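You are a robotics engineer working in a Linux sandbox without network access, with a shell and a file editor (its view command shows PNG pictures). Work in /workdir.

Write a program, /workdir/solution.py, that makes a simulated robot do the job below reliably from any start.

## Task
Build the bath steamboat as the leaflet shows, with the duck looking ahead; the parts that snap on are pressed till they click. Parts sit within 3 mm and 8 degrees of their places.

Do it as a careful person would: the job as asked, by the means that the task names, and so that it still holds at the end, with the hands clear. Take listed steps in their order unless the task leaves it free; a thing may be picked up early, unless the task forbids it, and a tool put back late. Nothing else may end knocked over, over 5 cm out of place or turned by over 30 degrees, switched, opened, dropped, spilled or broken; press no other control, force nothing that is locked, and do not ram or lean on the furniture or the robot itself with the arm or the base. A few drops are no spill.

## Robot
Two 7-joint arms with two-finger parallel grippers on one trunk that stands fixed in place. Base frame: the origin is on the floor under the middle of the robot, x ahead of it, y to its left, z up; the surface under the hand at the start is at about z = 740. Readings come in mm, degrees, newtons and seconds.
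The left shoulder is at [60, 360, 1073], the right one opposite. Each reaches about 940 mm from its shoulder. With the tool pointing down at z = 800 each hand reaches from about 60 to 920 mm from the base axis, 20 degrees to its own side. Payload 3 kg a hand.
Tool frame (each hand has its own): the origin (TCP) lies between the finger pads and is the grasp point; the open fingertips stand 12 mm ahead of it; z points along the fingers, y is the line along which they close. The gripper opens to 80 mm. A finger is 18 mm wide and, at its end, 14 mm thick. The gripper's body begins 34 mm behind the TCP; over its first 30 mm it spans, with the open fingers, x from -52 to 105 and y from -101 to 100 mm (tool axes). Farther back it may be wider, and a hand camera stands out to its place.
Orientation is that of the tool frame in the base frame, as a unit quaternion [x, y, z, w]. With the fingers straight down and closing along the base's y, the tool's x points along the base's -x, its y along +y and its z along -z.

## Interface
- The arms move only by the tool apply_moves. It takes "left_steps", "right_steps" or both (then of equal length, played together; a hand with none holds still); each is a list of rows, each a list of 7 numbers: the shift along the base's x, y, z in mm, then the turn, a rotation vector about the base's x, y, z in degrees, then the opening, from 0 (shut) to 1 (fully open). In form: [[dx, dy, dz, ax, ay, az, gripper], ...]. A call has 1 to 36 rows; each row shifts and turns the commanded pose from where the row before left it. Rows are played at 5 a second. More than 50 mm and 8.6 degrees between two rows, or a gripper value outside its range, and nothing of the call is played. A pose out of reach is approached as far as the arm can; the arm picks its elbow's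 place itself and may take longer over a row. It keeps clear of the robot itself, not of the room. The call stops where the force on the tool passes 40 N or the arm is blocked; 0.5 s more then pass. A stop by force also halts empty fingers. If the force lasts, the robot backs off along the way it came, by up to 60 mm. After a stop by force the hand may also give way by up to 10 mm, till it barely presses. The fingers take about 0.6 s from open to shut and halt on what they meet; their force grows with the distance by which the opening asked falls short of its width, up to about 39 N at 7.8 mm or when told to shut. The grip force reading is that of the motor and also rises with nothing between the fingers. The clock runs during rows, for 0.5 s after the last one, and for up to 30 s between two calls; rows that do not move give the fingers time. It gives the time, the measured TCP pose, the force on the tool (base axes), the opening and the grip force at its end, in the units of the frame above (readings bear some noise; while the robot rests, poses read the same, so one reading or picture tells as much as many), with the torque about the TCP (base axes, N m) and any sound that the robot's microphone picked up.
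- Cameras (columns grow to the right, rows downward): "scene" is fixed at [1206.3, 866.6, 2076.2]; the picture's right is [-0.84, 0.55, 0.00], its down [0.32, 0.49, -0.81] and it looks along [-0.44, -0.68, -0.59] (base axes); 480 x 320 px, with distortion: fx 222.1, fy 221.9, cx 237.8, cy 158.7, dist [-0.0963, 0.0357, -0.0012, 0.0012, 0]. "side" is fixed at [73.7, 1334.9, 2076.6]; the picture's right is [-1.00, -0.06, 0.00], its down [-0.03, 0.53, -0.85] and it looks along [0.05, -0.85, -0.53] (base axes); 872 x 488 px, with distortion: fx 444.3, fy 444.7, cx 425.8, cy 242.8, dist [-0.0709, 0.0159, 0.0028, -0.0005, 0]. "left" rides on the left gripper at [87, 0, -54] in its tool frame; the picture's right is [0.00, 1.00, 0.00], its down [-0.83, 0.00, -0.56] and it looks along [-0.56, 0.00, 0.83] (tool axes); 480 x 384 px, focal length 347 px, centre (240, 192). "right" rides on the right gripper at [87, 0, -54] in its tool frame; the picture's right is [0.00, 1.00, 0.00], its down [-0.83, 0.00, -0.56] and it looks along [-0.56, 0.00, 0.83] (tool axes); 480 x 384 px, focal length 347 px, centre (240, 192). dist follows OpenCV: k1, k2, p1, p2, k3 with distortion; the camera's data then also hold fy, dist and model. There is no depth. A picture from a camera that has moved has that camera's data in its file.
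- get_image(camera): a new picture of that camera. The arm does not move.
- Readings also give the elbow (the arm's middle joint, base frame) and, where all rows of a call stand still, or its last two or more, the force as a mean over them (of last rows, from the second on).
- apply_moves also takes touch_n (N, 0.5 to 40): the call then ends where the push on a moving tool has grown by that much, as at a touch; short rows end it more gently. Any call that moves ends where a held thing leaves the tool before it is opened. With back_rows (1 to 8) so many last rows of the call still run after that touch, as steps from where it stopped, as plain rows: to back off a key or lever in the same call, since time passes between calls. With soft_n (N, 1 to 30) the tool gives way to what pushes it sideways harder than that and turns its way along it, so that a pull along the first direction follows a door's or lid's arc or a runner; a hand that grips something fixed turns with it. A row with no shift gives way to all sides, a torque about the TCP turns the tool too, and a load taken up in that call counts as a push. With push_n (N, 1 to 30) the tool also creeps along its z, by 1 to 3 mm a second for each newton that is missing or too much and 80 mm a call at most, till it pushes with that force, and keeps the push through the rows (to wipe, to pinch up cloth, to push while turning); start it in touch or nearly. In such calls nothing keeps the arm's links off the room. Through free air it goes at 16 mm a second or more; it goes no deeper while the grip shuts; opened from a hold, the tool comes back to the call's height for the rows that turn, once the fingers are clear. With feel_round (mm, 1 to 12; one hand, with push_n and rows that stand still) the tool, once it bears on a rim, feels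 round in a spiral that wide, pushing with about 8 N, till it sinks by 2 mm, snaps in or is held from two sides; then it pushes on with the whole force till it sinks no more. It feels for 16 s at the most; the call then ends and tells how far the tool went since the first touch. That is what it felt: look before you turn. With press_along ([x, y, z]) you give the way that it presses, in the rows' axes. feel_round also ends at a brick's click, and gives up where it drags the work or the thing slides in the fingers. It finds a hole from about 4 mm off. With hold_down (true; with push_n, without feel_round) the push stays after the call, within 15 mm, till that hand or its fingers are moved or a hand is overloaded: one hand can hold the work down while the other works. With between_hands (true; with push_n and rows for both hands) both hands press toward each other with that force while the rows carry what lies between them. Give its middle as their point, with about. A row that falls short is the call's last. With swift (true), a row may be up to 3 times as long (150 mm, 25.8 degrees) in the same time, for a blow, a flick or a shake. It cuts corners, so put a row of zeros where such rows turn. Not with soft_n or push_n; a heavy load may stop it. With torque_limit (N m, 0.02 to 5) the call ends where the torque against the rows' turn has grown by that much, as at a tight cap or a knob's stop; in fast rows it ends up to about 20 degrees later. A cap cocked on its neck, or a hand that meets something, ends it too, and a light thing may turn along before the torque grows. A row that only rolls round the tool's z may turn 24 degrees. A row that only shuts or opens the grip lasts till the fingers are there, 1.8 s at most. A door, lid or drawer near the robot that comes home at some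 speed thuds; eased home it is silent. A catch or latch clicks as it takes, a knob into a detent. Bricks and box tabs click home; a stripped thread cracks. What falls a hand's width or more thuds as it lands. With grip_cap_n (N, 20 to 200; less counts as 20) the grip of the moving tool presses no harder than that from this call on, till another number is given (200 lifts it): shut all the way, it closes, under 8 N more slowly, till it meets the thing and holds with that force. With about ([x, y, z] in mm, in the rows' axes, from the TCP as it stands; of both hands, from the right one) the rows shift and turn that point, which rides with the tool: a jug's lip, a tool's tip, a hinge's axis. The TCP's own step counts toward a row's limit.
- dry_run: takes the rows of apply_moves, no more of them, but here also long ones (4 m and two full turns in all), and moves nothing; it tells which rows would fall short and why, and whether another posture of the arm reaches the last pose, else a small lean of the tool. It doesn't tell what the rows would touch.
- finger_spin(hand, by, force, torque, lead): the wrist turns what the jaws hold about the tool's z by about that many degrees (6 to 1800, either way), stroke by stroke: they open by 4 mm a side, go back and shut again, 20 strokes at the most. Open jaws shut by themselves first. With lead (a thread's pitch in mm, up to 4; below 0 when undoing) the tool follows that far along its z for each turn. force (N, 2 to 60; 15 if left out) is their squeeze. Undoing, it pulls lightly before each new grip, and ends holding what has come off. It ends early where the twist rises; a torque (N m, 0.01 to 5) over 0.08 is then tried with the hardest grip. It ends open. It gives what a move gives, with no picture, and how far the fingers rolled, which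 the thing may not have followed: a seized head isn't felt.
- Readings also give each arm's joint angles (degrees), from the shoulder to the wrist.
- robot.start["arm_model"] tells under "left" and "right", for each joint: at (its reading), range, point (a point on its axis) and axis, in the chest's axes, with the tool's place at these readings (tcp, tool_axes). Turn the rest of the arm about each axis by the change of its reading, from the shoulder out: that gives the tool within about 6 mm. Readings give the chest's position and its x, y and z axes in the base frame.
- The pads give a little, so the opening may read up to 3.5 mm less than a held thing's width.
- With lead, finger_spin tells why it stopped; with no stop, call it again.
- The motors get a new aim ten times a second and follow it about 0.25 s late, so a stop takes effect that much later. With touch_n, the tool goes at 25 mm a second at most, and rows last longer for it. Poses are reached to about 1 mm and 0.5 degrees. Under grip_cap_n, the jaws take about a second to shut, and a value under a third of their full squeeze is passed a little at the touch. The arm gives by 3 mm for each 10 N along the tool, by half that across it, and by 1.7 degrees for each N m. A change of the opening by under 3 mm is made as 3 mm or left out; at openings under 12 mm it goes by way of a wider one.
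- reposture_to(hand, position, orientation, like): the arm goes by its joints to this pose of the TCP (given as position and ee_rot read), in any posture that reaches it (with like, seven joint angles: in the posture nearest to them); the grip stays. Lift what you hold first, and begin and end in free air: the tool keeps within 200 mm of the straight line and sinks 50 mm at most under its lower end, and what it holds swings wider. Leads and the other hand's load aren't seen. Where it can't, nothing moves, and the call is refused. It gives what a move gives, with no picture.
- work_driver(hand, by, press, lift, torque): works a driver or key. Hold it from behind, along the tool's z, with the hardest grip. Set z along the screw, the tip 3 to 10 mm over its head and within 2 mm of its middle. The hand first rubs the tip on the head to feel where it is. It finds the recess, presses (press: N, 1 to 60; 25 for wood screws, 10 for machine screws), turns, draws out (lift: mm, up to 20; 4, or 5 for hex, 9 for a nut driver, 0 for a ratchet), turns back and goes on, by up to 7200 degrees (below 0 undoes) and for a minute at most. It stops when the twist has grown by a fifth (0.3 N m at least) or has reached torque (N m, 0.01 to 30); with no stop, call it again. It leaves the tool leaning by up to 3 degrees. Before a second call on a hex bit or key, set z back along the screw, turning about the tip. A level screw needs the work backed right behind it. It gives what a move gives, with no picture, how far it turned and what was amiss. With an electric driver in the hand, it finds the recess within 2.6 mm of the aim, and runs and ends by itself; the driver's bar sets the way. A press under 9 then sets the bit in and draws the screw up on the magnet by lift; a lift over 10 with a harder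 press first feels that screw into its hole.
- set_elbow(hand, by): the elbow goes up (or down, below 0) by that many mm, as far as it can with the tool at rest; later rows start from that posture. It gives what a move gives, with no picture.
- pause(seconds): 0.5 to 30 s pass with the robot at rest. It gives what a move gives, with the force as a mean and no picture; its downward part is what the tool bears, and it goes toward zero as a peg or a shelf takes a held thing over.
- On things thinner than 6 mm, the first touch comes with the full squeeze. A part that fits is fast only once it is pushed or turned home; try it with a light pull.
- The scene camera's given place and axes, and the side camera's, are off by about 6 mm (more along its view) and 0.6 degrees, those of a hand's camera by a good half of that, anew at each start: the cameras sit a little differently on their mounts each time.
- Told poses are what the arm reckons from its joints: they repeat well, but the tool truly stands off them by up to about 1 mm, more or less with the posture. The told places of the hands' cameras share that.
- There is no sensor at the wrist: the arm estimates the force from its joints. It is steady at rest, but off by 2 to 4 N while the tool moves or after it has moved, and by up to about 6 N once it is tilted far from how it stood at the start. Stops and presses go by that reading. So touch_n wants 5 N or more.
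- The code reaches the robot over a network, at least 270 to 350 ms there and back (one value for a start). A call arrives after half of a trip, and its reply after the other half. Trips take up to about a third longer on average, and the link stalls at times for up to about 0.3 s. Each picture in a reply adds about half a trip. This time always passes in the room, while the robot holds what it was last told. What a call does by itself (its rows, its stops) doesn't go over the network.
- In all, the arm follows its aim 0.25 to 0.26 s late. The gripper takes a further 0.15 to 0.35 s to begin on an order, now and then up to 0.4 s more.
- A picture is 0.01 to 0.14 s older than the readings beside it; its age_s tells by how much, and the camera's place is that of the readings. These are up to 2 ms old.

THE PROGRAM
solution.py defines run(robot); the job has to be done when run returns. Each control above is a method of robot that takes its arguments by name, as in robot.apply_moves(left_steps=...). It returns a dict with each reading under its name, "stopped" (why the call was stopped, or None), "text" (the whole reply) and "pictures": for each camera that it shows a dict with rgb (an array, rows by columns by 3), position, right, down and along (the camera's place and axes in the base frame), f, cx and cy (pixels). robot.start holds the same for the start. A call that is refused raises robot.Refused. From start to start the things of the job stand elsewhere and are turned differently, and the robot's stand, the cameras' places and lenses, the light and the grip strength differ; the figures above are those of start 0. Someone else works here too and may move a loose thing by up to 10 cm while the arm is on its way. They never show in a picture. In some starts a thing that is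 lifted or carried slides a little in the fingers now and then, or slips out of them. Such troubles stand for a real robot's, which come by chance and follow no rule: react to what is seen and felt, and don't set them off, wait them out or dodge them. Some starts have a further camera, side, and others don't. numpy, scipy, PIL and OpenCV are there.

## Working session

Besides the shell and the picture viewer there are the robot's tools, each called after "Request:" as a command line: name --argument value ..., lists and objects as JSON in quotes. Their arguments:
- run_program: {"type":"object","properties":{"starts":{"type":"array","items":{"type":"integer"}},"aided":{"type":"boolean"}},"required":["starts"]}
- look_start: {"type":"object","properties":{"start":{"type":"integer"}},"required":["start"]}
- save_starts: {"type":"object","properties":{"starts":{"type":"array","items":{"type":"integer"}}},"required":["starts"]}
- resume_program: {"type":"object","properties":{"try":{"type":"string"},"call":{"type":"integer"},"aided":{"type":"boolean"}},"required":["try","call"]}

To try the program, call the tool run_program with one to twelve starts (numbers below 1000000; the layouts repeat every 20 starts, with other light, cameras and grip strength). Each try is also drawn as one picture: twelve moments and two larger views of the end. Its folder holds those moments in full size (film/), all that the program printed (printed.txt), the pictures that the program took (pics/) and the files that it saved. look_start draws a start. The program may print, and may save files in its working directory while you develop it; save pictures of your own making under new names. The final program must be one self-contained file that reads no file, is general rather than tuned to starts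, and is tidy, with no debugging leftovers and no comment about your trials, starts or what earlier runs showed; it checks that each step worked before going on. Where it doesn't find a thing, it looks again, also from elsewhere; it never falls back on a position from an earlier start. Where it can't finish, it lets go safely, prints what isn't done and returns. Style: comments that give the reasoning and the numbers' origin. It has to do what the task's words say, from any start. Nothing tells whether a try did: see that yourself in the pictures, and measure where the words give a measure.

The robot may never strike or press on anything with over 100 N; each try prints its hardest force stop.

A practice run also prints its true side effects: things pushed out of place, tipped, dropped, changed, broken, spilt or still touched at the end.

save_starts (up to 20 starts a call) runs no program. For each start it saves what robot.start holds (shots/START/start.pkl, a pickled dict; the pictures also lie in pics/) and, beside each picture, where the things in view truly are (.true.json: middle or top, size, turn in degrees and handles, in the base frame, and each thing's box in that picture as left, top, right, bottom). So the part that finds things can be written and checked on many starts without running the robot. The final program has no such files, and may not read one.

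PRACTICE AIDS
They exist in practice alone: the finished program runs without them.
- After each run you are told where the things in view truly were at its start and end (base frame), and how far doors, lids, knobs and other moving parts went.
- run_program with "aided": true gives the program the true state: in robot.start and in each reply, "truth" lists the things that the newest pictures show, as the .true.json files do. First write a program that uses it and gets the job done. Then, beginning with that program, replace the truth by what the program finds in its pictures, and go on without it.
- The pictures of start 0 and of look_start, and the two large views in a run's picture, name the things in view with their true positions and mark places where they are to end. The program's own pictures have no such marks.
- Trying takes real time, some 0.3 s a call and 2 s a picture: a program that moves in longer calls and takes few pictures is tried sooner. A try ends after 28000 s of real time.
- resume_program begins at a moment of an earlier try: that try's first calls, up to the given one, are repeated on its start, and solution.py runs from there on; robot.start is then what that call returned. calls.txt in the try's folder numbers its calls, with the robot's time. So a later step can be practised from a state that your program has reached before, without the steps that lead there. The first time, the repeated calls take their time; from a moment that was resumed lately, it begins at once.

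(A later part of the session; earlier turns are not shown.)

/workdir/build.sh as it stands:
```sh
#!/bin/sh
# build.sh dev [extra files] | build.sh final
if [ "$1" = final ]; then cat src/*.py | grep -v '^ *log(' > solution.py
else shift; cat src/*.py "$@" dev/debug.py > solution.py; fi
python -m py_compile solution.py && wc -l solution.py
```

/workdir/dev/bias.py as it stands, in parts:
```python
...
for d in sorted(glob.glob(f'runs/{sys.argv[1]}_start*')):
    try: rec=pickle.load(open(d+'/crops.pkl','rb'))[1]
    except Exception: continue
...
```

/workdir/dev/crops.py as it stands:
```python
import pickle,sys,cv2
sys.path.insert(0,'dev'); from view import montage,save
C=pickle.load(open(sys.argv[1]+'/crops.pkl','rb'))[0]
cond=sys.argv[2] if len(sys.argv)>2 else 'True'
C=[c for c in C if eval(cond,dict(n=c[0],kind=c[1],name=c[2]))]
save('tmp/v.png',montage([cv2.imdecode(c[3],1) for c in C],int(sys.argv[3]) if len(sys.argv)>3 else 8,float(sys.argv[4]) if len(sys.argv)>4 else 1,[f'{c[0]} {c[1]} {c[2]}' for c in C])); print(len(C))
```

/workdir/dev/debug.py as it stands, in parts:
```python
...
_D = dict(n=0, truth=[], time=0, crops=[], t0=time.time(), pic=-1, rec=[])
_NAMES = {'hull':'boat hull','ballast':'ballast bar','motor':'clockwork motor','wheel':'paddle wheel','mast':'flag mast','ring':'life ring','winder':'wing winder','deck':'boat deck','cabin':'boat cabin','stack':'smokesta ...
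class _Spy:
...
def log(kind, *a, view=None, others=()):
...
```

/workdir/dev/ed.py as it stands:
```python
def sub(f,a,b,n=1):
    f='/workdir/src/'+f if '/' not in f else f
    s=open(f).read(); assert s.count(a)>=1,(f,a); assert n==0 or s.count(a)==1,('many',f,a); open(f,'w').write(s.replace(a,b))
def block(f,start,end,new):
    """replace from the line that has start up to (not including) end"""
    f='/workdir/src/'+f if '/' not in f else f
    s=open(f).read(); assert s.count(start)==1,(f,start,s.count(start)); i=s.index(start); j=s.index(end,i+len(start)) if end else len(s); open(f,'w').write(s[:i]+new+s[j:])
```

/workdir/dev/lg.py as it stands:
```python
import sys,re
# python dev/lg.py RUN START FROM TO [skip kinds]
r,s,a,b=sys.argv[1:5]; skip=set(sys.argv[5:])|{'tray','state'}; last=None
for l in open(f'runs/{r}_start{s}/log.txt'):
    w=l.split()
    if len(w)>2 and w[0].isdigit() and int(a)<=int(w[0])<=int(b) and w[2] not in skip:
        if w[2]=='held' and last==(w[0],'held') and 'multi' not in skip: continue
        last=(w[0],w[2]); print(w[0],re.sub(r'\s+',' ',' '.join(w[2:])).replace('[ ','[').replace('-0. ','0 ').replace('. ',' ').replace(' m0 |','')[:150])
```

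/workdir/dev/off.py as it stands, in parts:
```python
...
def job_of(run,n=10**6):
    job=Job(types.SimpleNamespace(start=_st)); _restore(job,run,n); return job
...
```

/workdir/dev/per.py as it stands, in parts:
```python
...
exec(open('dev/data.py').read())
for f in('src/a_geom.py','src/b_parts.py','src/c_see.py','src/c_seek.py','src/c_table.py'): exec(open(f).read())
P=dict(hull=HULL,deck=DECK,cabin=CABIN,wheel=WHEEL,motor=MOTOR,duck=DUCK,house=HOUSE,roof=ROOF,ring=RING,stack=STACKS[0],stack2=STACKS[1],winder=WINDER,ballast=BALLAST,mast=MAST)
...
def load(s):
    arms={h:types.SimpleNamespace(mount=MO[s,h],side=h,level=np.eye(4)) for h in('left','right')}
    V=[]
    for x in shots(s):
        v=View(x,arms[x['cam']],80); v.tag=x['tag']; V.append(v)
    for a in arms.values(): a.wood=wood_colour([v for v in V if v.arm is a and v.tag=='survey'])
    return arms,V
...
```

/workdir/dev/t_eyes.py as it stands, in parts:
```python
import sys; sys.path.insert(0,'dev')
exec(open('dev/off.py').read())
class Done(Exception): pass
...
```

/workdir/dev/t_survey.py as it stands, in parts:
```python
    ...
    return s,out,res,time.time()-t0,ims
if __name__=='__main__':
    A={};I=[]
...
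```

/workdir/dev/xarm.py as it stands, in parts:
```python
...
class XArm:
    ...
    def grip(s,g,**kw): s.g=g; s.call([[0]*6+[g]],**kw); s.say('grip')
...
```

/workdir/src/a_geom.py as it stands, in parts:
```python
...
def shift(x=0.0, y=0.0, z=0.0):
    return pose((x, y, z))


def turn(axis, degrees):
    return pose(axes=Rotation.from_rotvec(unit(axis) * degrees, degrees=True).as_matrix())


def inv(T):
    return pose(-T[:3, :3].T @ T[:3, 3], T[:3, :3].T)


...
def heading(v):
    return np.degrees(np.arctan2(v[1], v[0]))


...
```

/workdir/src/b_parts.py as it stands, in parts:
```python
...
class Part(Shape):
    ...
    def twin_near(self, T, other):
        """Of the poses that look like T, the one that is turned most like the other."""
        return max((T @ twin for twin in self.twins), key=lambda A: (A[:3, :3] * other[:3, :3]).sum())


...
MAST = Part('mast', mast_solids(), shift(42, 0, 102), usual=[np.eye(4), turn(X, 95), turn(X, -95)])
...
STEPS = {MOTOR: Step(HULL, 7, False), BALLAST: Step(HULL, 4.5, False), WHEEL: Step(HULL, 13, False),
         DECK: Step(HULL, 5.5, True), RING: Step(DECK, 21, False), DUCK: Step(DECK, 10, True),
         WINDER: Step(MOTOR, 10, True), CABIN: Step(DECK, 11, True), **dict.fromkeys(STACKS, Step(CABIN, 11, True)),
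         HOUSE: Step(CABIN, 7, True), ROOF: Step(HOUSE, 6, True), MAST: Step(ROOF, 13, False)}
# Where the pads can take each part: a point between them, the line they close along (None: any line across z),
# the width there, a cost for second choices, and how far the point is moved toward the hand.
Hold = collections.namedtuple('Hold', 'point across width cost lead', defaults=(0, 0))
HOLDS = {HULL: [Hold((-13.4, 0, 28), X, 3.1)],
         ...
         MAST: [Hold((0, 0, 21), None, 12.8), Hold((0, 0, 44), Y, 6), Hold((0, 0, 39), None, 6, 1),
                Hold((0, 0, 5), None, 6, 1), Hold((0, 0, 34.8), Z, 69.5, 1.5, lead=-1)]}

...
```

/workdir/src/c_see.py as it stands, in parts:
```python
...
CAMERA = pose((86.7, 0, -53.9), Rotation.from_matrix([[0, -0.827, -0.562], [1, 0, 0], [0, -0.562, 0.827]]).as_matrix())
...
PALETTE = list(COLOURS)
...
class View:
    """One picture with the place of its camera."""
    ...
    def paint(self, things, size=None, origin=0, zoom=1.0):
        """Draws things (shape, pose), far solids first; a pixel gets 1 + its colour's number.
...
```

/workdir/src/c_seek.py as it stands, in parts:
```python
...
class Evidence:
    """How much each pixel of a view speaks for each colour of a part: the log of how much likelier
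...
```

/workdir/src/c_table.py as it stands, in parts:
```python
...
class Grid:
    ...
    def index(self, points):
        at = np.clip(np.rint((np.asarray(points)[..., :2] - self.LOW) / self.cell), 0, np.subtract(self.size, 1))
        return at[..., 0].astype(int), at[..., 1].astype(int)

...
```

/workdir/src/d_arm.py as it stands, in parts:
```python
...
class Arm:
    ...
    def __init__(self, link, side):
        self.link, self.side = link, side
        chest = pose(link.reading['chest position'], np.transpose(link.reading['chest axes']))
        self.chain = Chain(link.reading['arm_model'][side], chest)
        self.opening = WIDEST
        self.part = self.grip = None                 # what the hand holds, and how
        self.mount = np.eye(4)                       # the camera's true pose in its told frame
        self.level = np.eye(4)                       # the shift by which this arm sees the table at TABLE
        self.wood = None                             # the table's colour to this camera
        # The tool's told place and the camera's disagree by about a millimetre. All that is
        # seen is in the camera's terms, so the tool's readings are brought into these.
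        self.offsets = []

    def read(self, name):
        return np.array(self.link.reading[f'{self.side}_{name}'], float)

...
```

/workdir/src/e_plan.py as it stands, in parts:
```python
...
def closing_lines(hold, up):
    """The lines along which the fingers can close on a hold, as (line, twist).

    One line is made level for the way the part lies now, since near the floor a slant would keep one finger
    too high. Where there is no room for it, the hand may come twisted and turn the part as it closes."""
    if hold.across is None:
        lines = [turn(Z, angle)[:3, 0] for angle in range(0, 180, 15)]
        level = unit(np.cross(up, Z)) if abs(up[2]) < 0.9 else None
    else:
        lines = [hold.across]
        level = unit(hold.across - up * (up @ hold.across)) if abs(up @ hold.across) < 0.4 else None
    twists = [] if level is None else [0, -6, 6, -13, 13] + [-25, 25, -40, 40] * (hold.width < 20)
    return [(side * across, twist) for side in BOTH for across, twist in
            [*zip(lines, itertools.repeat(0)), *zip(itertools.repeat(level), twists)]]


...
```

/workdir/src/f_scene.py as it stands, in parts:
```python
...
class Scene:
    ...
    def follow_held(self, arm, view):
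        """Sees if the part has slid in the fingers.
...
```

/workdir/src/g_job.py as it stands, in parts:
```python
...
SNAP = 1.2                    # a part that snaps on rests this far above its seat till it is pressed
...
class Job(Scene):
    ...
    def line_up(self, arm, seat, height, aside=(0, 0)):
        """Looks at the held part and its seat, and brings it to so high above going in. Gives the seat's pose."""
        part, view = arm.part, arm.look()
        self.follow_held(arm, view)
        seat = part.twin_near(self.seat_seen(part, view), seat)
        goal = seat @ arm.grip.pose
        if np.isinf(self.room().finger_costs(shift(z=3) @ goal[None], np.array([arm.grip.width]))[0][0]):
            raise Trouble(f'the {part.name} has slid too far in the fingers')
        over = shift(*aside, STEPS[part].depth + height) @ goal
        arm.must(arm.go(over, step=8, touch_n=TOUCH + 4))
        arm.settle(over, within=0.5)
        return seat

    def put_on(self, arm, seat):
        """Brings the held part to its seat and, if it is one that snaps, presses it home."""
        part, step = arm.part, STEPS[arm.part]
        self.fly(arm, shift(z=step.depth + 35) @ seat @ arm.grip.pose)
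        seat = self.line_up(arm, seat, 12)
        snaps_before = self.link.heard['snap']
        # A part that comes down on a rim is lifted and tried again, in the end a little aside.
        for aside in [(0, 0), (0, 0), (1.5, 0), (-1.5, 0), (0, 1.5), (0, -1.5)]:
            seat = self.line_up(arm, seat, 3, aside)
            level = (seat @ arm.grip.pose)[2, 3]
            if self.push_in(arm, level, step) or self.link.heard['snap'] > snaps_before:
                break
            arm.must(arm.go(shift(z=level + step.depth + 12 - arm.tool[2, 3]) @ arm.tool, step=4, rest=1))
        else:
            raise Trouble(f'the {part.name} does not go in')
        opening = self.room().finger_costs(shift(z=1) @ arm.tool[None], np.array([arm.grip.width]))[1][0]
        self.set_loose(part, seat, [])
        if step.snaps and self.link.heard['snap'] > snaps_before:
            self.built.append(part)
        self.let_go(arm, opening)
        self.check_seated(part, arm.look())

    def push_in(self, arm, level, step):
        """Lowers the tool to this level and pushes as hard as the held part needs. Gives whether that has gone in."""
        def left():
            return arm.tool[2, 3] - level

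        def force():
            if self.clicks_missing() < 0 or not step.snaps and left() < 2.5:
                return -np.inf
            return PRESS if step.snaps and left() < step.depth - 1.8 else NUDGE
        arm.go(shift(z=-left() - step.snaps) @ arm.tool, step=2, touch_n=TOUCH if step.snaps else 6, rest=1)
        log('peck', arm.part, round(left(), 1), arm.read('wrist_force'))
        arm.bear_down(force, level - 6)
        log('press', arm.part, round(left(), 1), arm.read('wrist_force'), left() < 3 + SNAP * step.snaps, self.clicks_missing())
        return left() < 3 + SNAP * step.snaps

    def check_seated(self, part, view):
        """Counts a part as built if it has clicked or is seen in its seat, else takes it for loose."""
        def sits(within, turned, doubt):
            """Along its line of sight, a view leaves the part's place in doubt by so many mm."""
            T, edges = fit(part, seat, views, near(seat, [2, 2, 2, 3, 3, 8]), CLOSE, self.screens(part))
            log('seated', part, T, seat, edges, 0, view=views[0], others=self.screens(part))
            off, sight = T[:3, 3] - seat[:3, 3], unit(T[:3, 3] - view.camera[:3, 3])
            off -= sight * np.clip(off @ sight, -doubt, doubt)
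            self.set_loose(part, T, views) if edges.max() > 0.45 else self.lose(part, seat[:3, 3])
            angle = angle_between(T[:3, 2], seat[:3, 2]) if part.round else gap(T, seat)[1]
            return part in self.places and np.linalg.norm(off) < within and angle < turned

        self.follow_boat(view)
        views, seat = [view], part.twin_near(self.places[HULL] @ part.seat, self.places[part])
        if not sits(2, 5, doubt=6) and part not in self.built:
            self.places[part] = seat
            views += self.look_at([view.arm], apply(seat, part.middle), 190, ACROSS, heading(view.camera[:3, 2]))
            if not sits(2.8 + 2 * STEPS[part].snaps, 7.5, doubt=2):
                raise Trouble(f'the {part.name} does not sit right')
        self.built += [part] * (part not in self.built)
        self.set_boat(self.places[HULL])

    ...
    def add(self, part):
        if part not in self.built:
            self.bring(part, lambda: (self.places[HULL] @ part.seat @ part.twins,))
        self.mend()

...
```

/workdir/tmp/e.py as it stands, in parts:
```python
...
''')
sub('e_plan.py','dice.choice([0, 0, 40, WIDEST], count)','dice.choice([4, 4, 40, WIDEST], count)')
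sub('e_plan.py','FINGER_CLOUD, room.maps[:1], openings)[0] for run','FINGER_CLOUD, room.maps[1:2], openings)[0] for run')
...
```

View /workdir/tmp/v.png

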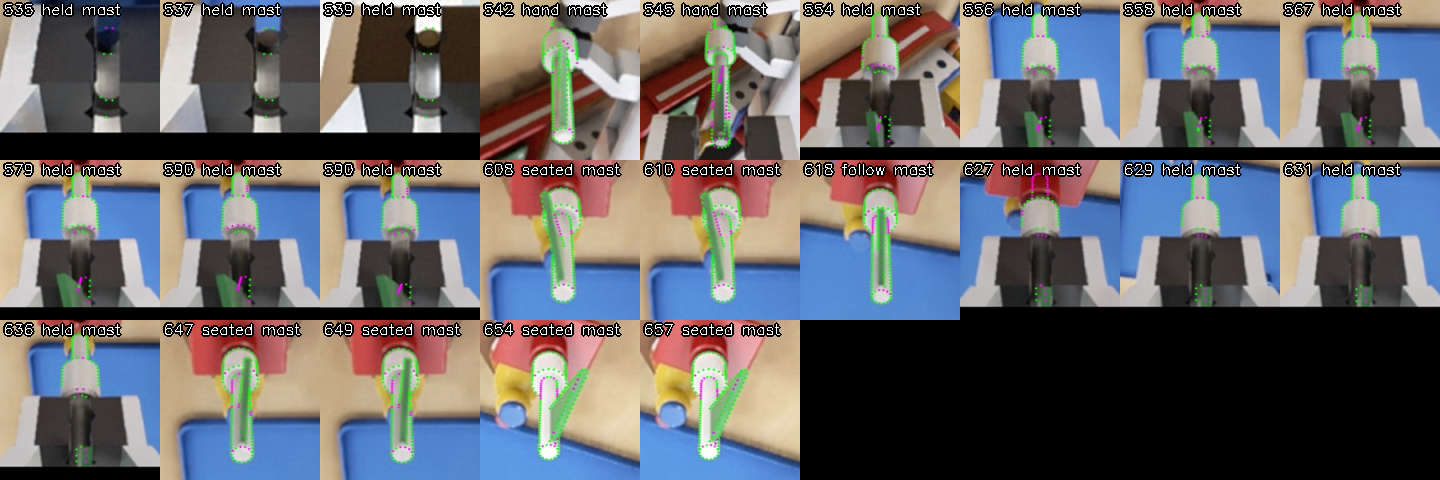

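```bash
cd /workdir && cat > dev/t_flag.py <<'E'
import sys; sys.path.insert(0,'dev')
exec(open('dev/off.py').read())
def view_for(run,job,r,cache={}):
    if run not in cache:
        cache[run]=[(f,json.load(open(f))) for f in sorted(glob.glob(run+'/pics/*.json')) if f.endswith(('left.json','right.json')) and '/000_' not in f]
    arm=job.arms[r['side']=='right']; want=(inv(arm.level)@r['tool']@CAMERA)[:3,3]
    f,d=min((c for c in cache[run] if c[0].endswith(r['side']+'.json')),key=lambda c:np.linalg.norm(want-c[1]['position'])+1e-3*abs(int(c[0].split('/')[-1].split('_')[0])/int(cache[run][-1][0].split('/')[-1].split('_')[0])-r['n']/700))
    d=dict(d); d['rgb']=cv2.imread(f[:-5]+'.png')[...,::-1].copy(); return View(d,arm,r['opening'])
if __name__=='__main__':
  for run in sys.argv[1:]:
    job=job_of(run); rec=pickle.load(open(run+'/crops.pkl','rb'))[1]; seen=set(); out=[]
    for r in rec:
        if r['name']=='mast' and r['kind']=='held' and r['T'][2,2]>0.99 and r['n'] not in seen:
            seen.add(r['n']); v=view_for(run,job,r); T=r['T0']
            t=[t for t in r['truth'] if t['name']=='flag mast']
            if not t: continue
            true=(t[0]['yaw']-heading(T[:3,0])+90)%180-90
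            ev=Evidence(v,MAST,[],False); g=1+PALETTE.index('green'); ys=np.arange(-16,17,1.)
            sc=[ev.maps[g][v.paint([(MAST,T@turn(Z,y))])==g].sum() for y in ys]
            out.append(f"{r['n']}:{true:.0f}/{ys[np.argmax(sc)]:.0f}({max(sc):.0f})")
    print(run[5:],*out)
E
python dev/t_flag.py runs/025_start1{3,4,6,7} runs/024_start* ; python dev/t_flag.py runs/022_start{4,5,10}
```

```text
025_start13 557:-0/1(583) 562:-0/1(592)
025_start14 566:-1/0(697) 568:-1/0(700)
025_start16 556:8/5(158) 558:8/5(166) 567:9/6(148) 579:12/8(114) 590:13/8(111) 627:-3/-1(188) 629:-3/-3(164) 631:-3/-3(136) 636:-4/-4(158)
025_start17 575:0/0(736) 580:0/-1(725)
024_start0 591:-0/-1(432) 596:-0/0(426)
024_start1 598:-0/-13(0) 603:-1/-13(0) 625:0/-1(-49) 627:1/0(-54) 629:1/0(-54) 631:0/0(-54) 643:0/0(-54) 655:0/0(-54) 667:1/0(-54) 679:0/0(-54) 690:1/0(-54) 702:1/0(-54) 743:0/-15(0) 746:0/-15(0)
024_start12 551:-1/-1(251) 555:-1/-1(273)
024_start7 626:0/1(501) 629:0/1(504)
022_start4 576:-0/0(615) 579:0/0(622)
022_start5 910:1/1(483) 914:1/1(503)
022_start10 546:0/0(207) 551:1/0(197)
```

```bash
cd /workdir && python - <<'E'
import sys; sys.path.insert(0,'dev')
from ed import *
s=open('src/f_scene.py').read()
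s+='''
    def follow_flag(self, arm, view):
        """The mast can roll between the pads. Its flag shows no clear edges there, so its green is matched."""
        T, green = view.tool @ inv(arm.grip.pose), 1 + PALETTE.index('green')
        odds = Evidence(view, MAST, [], fallen=False).maps[green]
        score, roll = max((odds[view.paint([(MAST, T @ turn(Z, roll))]) == green].sum(), roll) for roll in range(-16, 17))
        log('flag', score, roll)
        if score > 60:                               # else the fingers hide it
            arm.grip.pose = turn(Z, -roll) @ arm.grip.pose
'''
open('src/f_scene.py','w').write(s)
sub('g_job.py', """        self.follow_held(arm, view)
        seat = part.twin_near(""", """        self.follow_held(arm, view)
        if part is MAST:
            self.follow_flag(arm, view)
        seat = part.twin_near(""")
sub('g_job.py', "over = shift(*aside, STEPS[part].depth + height) @ goal", "over = shift(z=STEPS[part].depth + height) @ goal @ shift(*aside)")
sub('g_job.py', """        # A part that comes down on a rim is lifted and tried again, in the end a little aside.
        for aside in [(0, 0), (0, 0), (1.5, 0), (-1.5, 0), (0, 1.5), (0, -1.5)]:""", """        # A part that comes down on a rim is lifted and tried again, then a little aside: first along
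        # the tool's x, since that is the camera's depth and the fingers do not centre the part that way.
        for aside in [(0, 0), (0, 0), (1.5, 0), (-1.5, 0), (3, 0), (0, 1.2), (0, -1.2), (-3, 0)]:""")
sub('g_job.py', "        return left() < 3 + SNAP * step.snaps\n", "        return left() < max(3 + SNAP * step.snaps, 0.4 * step.depth)\n")
sub('g_job.py', "if not sits(2.8 + 2 * STEPS[part].snaps, 7.5, doubt=2):", "if not sits(2.8 + 2 * STEPS[part].snaps, 7, doubt=2):")
sub('b_parts.py', """# the width there, a cost for second choices, and how far the point is moved toward the hand.
Hold = collections.namedtuple('Hold', 'point across width cost lead', defaults=(0, 0))""", """# the width there, a cost for second choices, how far the point is moved toward the hand, and by how many
# degrees the closing fingers can be trusted to turn the part.
Hold = collections.namedtuple('Hold', 'point across width cost lead twist', defaults=(0, 0, 40))""")
sub('b_parts.py', "Hold((0, 0, 34.8), Z, 69.5, 1.5, lead=-1)", "Hold((0, 0, 34.8), Z, 69.5, 2, lead=-1, twist=6)")
sub('e_plan.py', """    twists = [] if level is None else [0, -6, 6, -13, 13] + [-25, 25, -40, 40] * (hold.width < 20)
""", """    most = -1 if level is None else min(hold.twist, 40 if hold.width < 20 else 13)
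    twists = [twist for twist in (0, -6, 6, -13, 13, -25, 25, -40, 40) if abs(twist) <= most]
""")
E
./build.sh dev
```

```text
2357 solution.py
```

Request:
run_program --starts '[15,18,19,2,3]' --aided true

```text
start 15: the program ran to its end; ended at 1544 s after 692 calls; force stops 0; side effects: none; picture: runs/026_start15/film.png
truly, at the start (base frame, mm): boat hull middle [685.0, 55.0, 760.0], turned 112.0 degrees; ballast bar middle [679.0, 462.0, 752.0], turned 158.0 degrees; clockwork motor middle [711.0, 324.0, 767.0], turned -6.0 degrees; paddle wheel middle [780.0, 425.0, 770.0], turned -90.0 degrees; flag mast middle [812.0, -295.0, 749.0], turned 42.0 degrees; life ring middle [631.0, -182.0, 749.0], turned -9.0 degrees; wing winder middle [546.0, 261.0, 746.0], turned -112.0 degrees; boat deck middle [637.0, 352.0, 759.0], turned -90.0 degrees; boat cabin middle [790.0, 300.0, 764.0], turned -90.0 degrees; smokestack middle [908.0, -245.0, 749.0], turned -81.0 degrees; smokestack middle [822.0, -77.0, 749.0], turned 51.0 degrees; wheelhouse middle [722.0, -217.0, 758.0], turned 7.0 degrees; wheelhouse roof middle [717.0, -279.0, 756.0], turned -98.0 degrees; duck captain middle [563.0, -283.0, 755.0], turned 74.0 degrees; boat fittings tray middle [715.0, 355.0, 746.0], turned -90.0 degrees; boat tray middle [715.0, -235.0, 749.0], turned -90.0 degrees
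truly, at the end (base frame, mm): boat hull middle [628.0, 53.0, 760.0], turned -92.0 degrees; ballast bar middle [627.0, 24.0, 754.0], turned 88.0 degrees; clockwork motor middle [630.0, 97.0, 769.0], turned 88.0 degrees; paddle wheel middle [631.0, 160.0, 770.0], turned 88.0 degrees; flag mast middle [628.0, 22.0, 877.0], turned -92.0 degrees; life ring middle [624.0, -34.0, 784.0], turned -92.0 degrees; wing winder middle [630.0, 97.0, 796.0], turned 89.0 degrees; boat deck middle [626.0, 1.0, 785.0], turned -92.0 degrees; boat cabin middle [627.0, 29.0, 800.0], turned -92.0 degrees; smokestack middle [640.0, 50.0, 831.0], turned 96.0 degrees; smokestack middle [616.0, 51.0, 831.0], turned -9.0 degrees; wheelhouse middle [627.0, 11.0, 823.0], turned -92.0 degrees; wheelhouse roof middle [627.0, 11.0, 843.0], turned 87.0 degrees; duck captain middle [625.0, -36.0, 811.0], turned -92.0 degrees; boat fittings tray middle [715.0, 355.0, 746.0], turned -90.0 degrees
Mishap: the duck is held awkwardly.
The boat is built.

start 18: the program ran to its end; ended at 676 s after 292 calls; force stops 0; side effects: none; picture: runs/026_start18/film.png
truly, at the start (base frame, mm): boat hull middle [687.0, 17.0, 760.0], turned -60.0 degrees; ballast bar middle [710.0, 370.0, 752.0], turned -90.0 degrees; clockwork motor middle [710.0, 285.0, 767.0], turned -90.0 degrees; paddle wheel middle [780.0, 374.0, 770.0], turned -90.0 degrees; flag mast middle [865.0, -341.0, 745.0], turned -150.0 degrees; life ring middle [666.0, -213.0, 749.0], turned 175.0 degrees; wing winder middle [604.0, 211.0, 750.0], turned 162.0 degrees; boat deck middle [637.0, 302.0, 759.0], turned -90.0 degrees; boat cabin middle [790.0, 250.0, 764.0], turned -90.0 degrees; smokestack middle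 [827.0, -231.0, 753.0], turned -180.0 degrees; smokestack middle [786.0, -296.0, 753.0], turned 105.0 degrees; wheelhouse middle [727.0, -236.0, 758.0], turned -84.0 degrees; wheelhouse roof middle [698.0, -424.0, 754.0], turned -176.0 degrees; duck captain middle [603.0, -307.0, 756.0], turned -146.0 degrees; boat tray middle [715.0, -277.0, 749.0], turned -93.0 degrees; boat fittings tray middle [715.0, 305.0, 746.0], turned -90.0 degrees
truly, at the end (base frame, mm): boat hull middle [643.0, 0.0, 760.0], turned -120.0 degrees; ballast bar middle [629.0, -24.0, 754.0], turned 60.0 degrees; clockwork motor middle [665.0, 39.0, 769.0], turned 60.0 degrees; paddle wheel middle [696.0, 93.0, 770.0], turned -120.0 degrees; flag mast middle [865.0, -341.0, 745.0], turned -150.0 degrees; life ring middle [599.0, -75.0, 784.0], turned 60.0 degrees; wing winder middle [604.0, 211.0, 750.0], turned 162.0 degrees; boat deck middle [617.0, -45.0, 785.0], turned -120.0 degrees; boat cabin middle [790.0, 250.0, 764.0], turned -90.0 degrees; smokestack middle [826.0, -231.0, 753.0], turned 180.0 degrees; smokestack middle [785.0, -296.0, 753.0], turned 105.0 degrees; wheelhouse middle [726.0, -235.0, 758.0], turned -84.0 degrees; wheelhouse roof middle [698.0, -424.0, 754.0], turned -175.0 degrees; duck captain middle [707.0, -351.0, 52.0], turned -141.0 degrees
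Mishap: the hull has slipped out of the fingers.
Mishap: the fingers have closed to 32 mm, not on the duck.
Mishap: no way is seen to take the duck.
Mishap: no way is seen to take the duck.
Mishap: no way is seen to take the duck.
Mishap: no way is seen to take the duck.
Mishap: no way is seen to take the duck.
Mishap: no way is seen to take the duck.
Mishap: no way is seen to take the duck.
Giving up: 8 tries have failed. Not done: duck, winder, cabin, stack, stack, wheelhouse, roof, mast

start 19: the program ran to its end; ended at 1378 s after 607 calls; force stops 0; side effects: none; picture: runs/026_start19/film.png
truly, at the start (base frame, mm): boat hull middle [691.0, -86.0, 760.0], turned 135.0 degrees; ballast bar middle [717.0, 275.0, 752.0], turned -95.0 degrees; clockwork motor middle [709.0, 191.0, 767.0], turned -95.0 degrees; paddle wheel middle [787.0, 273.0, 770.0], turned -95.0 degrees; flag mast middle [836.0, -481.0, 750.0], turned -167.0 degrees; life ring middle [676.0, -323.0, 749.0], turned -159.0 degrees; wing winder middle [599.0, 113.0, 750.0], turned -110.0 degrees; boat deck middle [638.0, 214.0, 759.0], turned -95.0 degrees; boat cabin middle [786.0, 149.0, 764.0], turned -95.0 degrees; smokestack middle [879.0, -384.0, 749.0], turned 117.0 degrees; smokestack middle [803.0, -293.0, 753.0], turned 17.0 degrees; wheelhouse middle [749.0, -332.0, 758.0], turned -156.0 degrees; wheelhouse roof middle [671.0, -595.0, 752.0], turned -20.0 degrees; duck captain middle [625.0, -503.0, 758.0], turned -29.0 degrees; boat tray middle [715.0, -385.0, 749.0], turned -90.0 degrees; boat fittings tray middle [716.0, 210.0, 746.0], turned -95.0 degrees
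truly, at the end (base frame, mm): boat hull middle [624.0, -81.0, 760.0], turned -90.0 degrees; ballast bar middle [624.0, -110.0, 754.0], turned 90.0 degrees; clockwork motor middle [623.0, -37.0, 769.0], turned -90.0 degrees; paddle wheel middle [623.0, 25.0, 770.0], turned 90.0 degrees; flag mast middle [624.0, -112.0, 877.0], turned -90.0 degrees; life ring middle [625.0, -168.0, 784.0], turned -179.0 degrees; wing winder middle [623.0, -37.0, 796.0], turned 91.0 degrees; boat deck middle [624.0, -133.0, 785.0], turned -89.0 degrees; boat cabin middle [624.0, -105.0, 800.0], turned -90.0 degrees; smokestack middle [636.0, -84.0, 831.0], turned 22.0 degrees; smokestack middle [612.0, -84.0, 831.0], turned -22.0 degrees; wheelhouse middle [624.0, -123.0, 823.0], turned -89.0 degrees; wheelhouse roof middle [624.0, -123.0, 843.0], turned -89.0 degrees; duck captain middle [625.0, -171.0, 811.0], turned -90.0 degrees; boat tray middle [715.0, -385.0, 749.0], turned -90.0 degrees
Mishap: the fingers have closed to 0 mm, not on the mast.
The boat is built.

start 2: the program ran to its end; ended at 1268 s after 583 calls; force stops 0; side effects: none; picture: runs/026_start2/film.png
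truly, at the start (base frame, mm): boat hull middle [711.0, 51.0, 760.0], turned 10.0 degrees; ballast bar middle [549.0, 334.0, 748.0], turned 22.0 degrees; clockwork motor middle [710.0, 285.0, 767.0], turned -90.0 degrees; paddle wheel middle [780.0, 374.0, 770.0], turned -90.0 degrees; flag mast middle [826.0, -353.0, 749.0], turned -155.0 degrees; life ring middle [679.0, -244.0, 749.0], turned -131.0 degrees; wing winder middle [679.0, 204.0, 750.0], turned 75.0 degrees; boat deck middle [637.0, 302.0, 759.0], turned -90.0 degrees; boat cabin middle [776.0, 262.0, 764.0], turned 2.0 degrees; smokestack middle [913.0, -254.0, 749.0], turned 7.0 degrees; smokestack middle [822.0, -132.0, 749.0], turned 153.0 degrees; wheelhouse middle [769.0, -439.0, 754.0], turned 107.0 degrees; wheelhouse roof middle [716.0, -362.0, 756.0], turned -67.0 degrees; duck captain middle [634.0, -440.0, 752.0], turned -103.0 degrees; boat tray middle [715.0, -285.0, 749.0], turned -90.0 degrees; boat fittings tray middle [715.0, 305.0, 746.0], turned -90.0 degrees
truly, at the end (base frame, mm): boat hull middle [622.0, -1.0, 760.0], turned -90.0 degrees; ballast bar middle [622.0, -31.0, 754.0], turned 90.0 degrees; clockwork motor middle [622.0, 43.0, 769.0], turned 90.0 degrees; paddle wheel middle [622.0, 105.0, 770.0], turned 90.0 degrees; flag mast middle [622.0, -32.0, 877.0], turned -91.0 degrees; life ring middle [622.0, -88.0, 784.0], turned 180.0 degrees; wing winder middle [622.0, 43.0, 796.0], turned -90.0 degrees; boat deck middle [622.0, -53.0, 785.0], turned -90.0 degrees; boat cabin middle [622.0, -25.0, 800.0], turned -90.0 degrees; smokestack middle [634.0, -4.0, 831.0], turned 32.0 degrees; smokestack middle [610.0, -4.0, 831.0], turned 21.0 degrees; wheelhouse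 middle [622.0, -43.0, 823.0], turned -90.0 degrees; wheelhouse roof middle [622.0, -43.0, 843.0], turned -90.0 degrees; duck captain middle [622.0, -91.0, 811.0], turned -89.0 degrees
The boat is built.

start 3: the program ran to its end; ended at 1100 s after 522 calls; force stops 0; side effects: none; picture: runs/026_start3/film.png
truly, at the start (base frame, mm): boat hull middle [769.0, -2.0, 760.0], turned -98.0 degrees; ballast bar middle [698.0, 405.0, 752.0], turned -144.0 degrees; clockwork motor middle [710.0, 285.0, 767.0], turned -90.0 degrees; paddle wheel middle [780.0, 374.0, 770.0], turned -90.0 degrees; flag mast middle [863.0, -330.0, 746.0], turned -87.0 degrees; life ring middle [783.0, -450.0, 745.0], turned -62.0 degrees; wing winder middle [720.0, 236.0, 750.0], turned -167.0 degrees; boat deck middle [637.0, 302.0, 759.0], turned -90.0 degrees; boat cabin middle [806.0, 224.0, 764.0], turned -21.0 degrees; smokestack middle [829.0, -210.0, 753.0], turned 179.0 degrees; smokestack middle [837.0, -282.0, 753.0], turned 2.0 degrees; wheelhouse middle [773.0, -215.0, 758.0], turned 34.0 degrees; wheelhouse roof middle [562.0, -298.0, 754.0], turned 24.0 degrees; duck captain middle [700.0, -369.0, 756.0], turned 104.0 degrees; boat tray middle [715.0, -285.0, 749.0], turned -90.0 degrees; boat fittings tray middle [715.0, 305.0, 746.0], turned -90.0 degrees
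truly, at the end (base frame, mm): boat hull middle [621.0, 20.0, 760.0], turned -90.0 degrees; ballast bar middle [621.0, -9.0, 754.0], turned -90.0 degrees; clockwork motor middle [622.0, 64.0, 769.0], turned -90.0 degrees; paddle wheel middle [621.0, 126.0, 770.0], turned 90.0 degrees; flag mast middle [621.0, -11.0, 877.0], turned -88.0 degrees; life ring middle [621.0, -68.0, 784.0], turned -90.0 degrees; wing winder middle [622.0, 64.0, 796.0], turned -89.0 degrees; boat deck middle [621.0, -32.0, 785.0], turned -90.0 degrees; boat cabin middle [621.0, -4.0, 800.0], turned -90.0 degrees; smokestack middle [633.0, 17.0, 831.0], turned -23.0 degrees; smokestack middle [609.0, 17.0, 831.0], turned -23.0 degrees; wheelhouse middle [621.0, -22.0, 823.0], turned 90.0 degrees; wheelhouse roof middle [621.0, -22.0, 843.0], turned -90.0 degrees; duck captain middle [621.0, -70.0, 811.0], turned -90.0 degrees
The boat is built.
```

```bash
cd /workdir && python dev/sum.py 026 | sed 's/<[0-9]* camera [^>]*>//g; s/<[0-9]* flag [^>]*>//g'
```

```text
start2:   <59 found ring [680. -245.2 744.2] [-0. 0. 1.] 8> | hull@59 <64 found hull [658.7 100.3 740.5] [0. 0. 1.] 1> | motor@86 l-table6.1w38 | duck@223 r-table11.2w41 r-hand5.9w36 | winder@287 l-hand10.0w14tw13 <301 SLID [-5.1 0. 4.2 -0.1 -10.8 0.1]> | stack@365 r-table7.3w18 r-hand6.1w17 | mast@534 r-hand6.2w6   END 1268s real 1431 cpu 195 484MB
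start3:   | duck@181 r-hand7.1w36 | winder@228 l-table11.4w34 l-hand9.8w34tw13 | cabin@279 <293 SLID [0.1 0.1 4.2 -0. 0.7 -0.2]> | stack@310 r-table9.0w44 r-hand3.4w17 r-hand6.9w17 | mast@488 r-home9.0w13   END 1100s real 1312 cpu 162 491MB
start15:   | hull@28 <30 found hull [758.9 107.2 736.8] [-0. -0. 1.] 1> | duck@182 r-table8.1w36 NONE <195 TROUBLE the duck is held awkwardly> l-hand5.7w36 peck@272:9.6>9.5 | winder@291 l-hand6.1w34 <325 SLID [-4.3 0.4 -1.7 -0.4 -9.8 -0.3]> peck@338:10.2>10.3 peck@354:2.1>1.0 <374 top winder [0.3 -0.4 -2.3 -0.3 0. 0.2] 0> | stack@406 r-table13.6w44tw6 r-hand3.4w17 r-table13.2w17tw25 <489 SLID [4.4 -0. 3.8 -0. 8.6 -0. ]> r-hand3.4w17 | roof@575 peck@601:5.1>4.9 peck@619:4.1>1.6 <639 top roof [0.3 -0.4 -2.3 -0.1 -0.5 -0.1] 0> | mast@640 r-hand3.4w13   END 1543s real 1841 cpu 253 519MB
start18:   | hull@29 <38 STOP stopped in row 7 (left hand): the held thing left the tool; the commanded pose is now> <38 TROUBLE the hull has slipped out of the fingers> <43 found hull [687.4 16.3 740.2] [0. 0. 1.] 1> | ballast@95 l-table5.8w50 | duck@219 r-hand7.5w36 <229 TROUBLE the fingers have closed to 32 mm, not on> heard thud, thud@236 <271 found duck [1051.4 -525.4 760.2] [0. 0.9 -0.3] 8> NONE <271 strokes 0 0> <271 stroke duck> <271 TROUBLE no way is seen to take the duck> NONE <275 strokes 0 0> <275 stroke duck> <275 TROUBLE no way is seen to take the duck> NONE <278 strokes 0 0> <278 stroke duck> <278 TROUBLE no way is seen to take the duck> NONE <281 strokes 0 0> <281 stroke duck> <281 TROUBLE no way is seen to take the duck> NONE <284 strokes 0 0> <284 stroke duck> <284 TROUBLE no way is seen to take the duck> NONE <287 strokes 0 0> <287 stroke duck> <287 TROUBLE no way is seen to take the duck> NONE <290 strokes 0 0> <290 stroke duck> <290 TROUBLE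 no way is seen to take the duck> END 676s real 724 cpu 110 399MB
start19:   | ballast@77 l-table5.8w50 | ring@173 <176 found ring [645.8 -399.9 744.6] [0. 0. 1.] 1> | duck@196 r-hand7.0w36 | winder@242 NONE <244 strokes 202 118> <244 stroke winder [-1. 40. 581.7 70.1 773.2 20.1 37.5 0. 12.8 0. ]> <252 found winder [602. 114.9 756.3] [0. 0.9 -0.3] 1> r-hand5.9w14 NONE <258 strokes 204 106> <258 stroke winder [-2.2 40. 567.4 80.8 767.4 54.3 52.7 0. 8. 0. ]> <265 found winder [611.1 134.4 754.5] [0.2 1. -0.2] 1> l-hand5.9w14 | stack@352 r-table10.7w44tw13 r-hand3.4w17 r-hand3.5w17 | mast@539 r-hand6.3w6 <551 TROUBLE the fingers have closed to 0 mm, not on> <558 found mast [836.5 -472.9 756.9] [-0.2 1. -0.1] 1>   END 1378s real 1551 cpu 192 494MB
```

```bash
cd /workdir && python dev/lg.py 026 18 215 272 boat host tray | cut -c1-170; sed -n 226,240p runs/026_start18/calls.txt | cut -c1-200; python dev/crops.py runs/026_start18 "name=='duck'" 8; ls runs/026_start18/pics | grep png | tail -42 | tr '\n' ' '
```

```text
216 peck ring 0.7 [1.3 0.1 1.3]
216 press ring 0.7 [1.3 0.1 1.3] True 0
219 seated ring r [-0.7 -0.7 1.8 0.4 -0.5 0.3] e [74] err [-0.1 -0.3 1.4] yaw 0 tilt 1/0
219 plan duck r hand c7.5 w36 tilt52 tw0 at [616 -322 760.] real 546s
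221 follow duck r [0.4 -0.9 0.2 -1.1 -0.2 0 ] e [71 64] m85 | err [1.1 -0.5 0.8] yaw 0 tilt 99/99
228 approach [0.3 -0.4 0.9 0 0 0.2]
229 close 31.5 36.0
229 TROUBLE the fingers have closed to 32 mm, not on
236 heard thud, thud
271 found duck [1051.4 -525.4 760.2] [0 0.9 -0.3] 8
271 plan duck NONE [1051.4 -525.4 760.2] [0 0.9 -0.3]
271 strokes 0 0
271 stroke duck
271 TROUBLE no way is seen to take the duck
226 497.4 s apply_moves
227 498.7 s apply_moves
228 500.7 s apply_moves
229 502.6 s apply_moves
230 504.4 s pause
231 506.2 s set_elbow
232 510.5 s apply_moves
233 515.7 s apply_moves
234 516.0 s get_image
235 521.4 s apply_moves
236 525.8 s apply_moves
237 526.1 s get_image
238 533.9 s apply_moves
239 534.2 s get_image
240 542.7 s apply_moves
1
171_left.png 177_left.png 179_left.png 182_left.png 184_left.png 192_left.png 195_left.png 202_left.png 204_left.png 207_left.png 212_left.png 227_left.png 230_right.png 238_right.png 240_right.png 242_right.png 246_right.png 253_right.png 255_right.png 269_left.png 272_right.png 275_right.png 278_left.png 280_left.png 282_left.png 286_right.png 288_right.png 290_right.png 293_left.png 295_left.png 298_left.png 300_left.png 303_right.png 305_right.png 307_right.png 309_right.png 314_left.png 317_left.png 320_left.png 323_left.png 326_left.png 330_left.png 
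```

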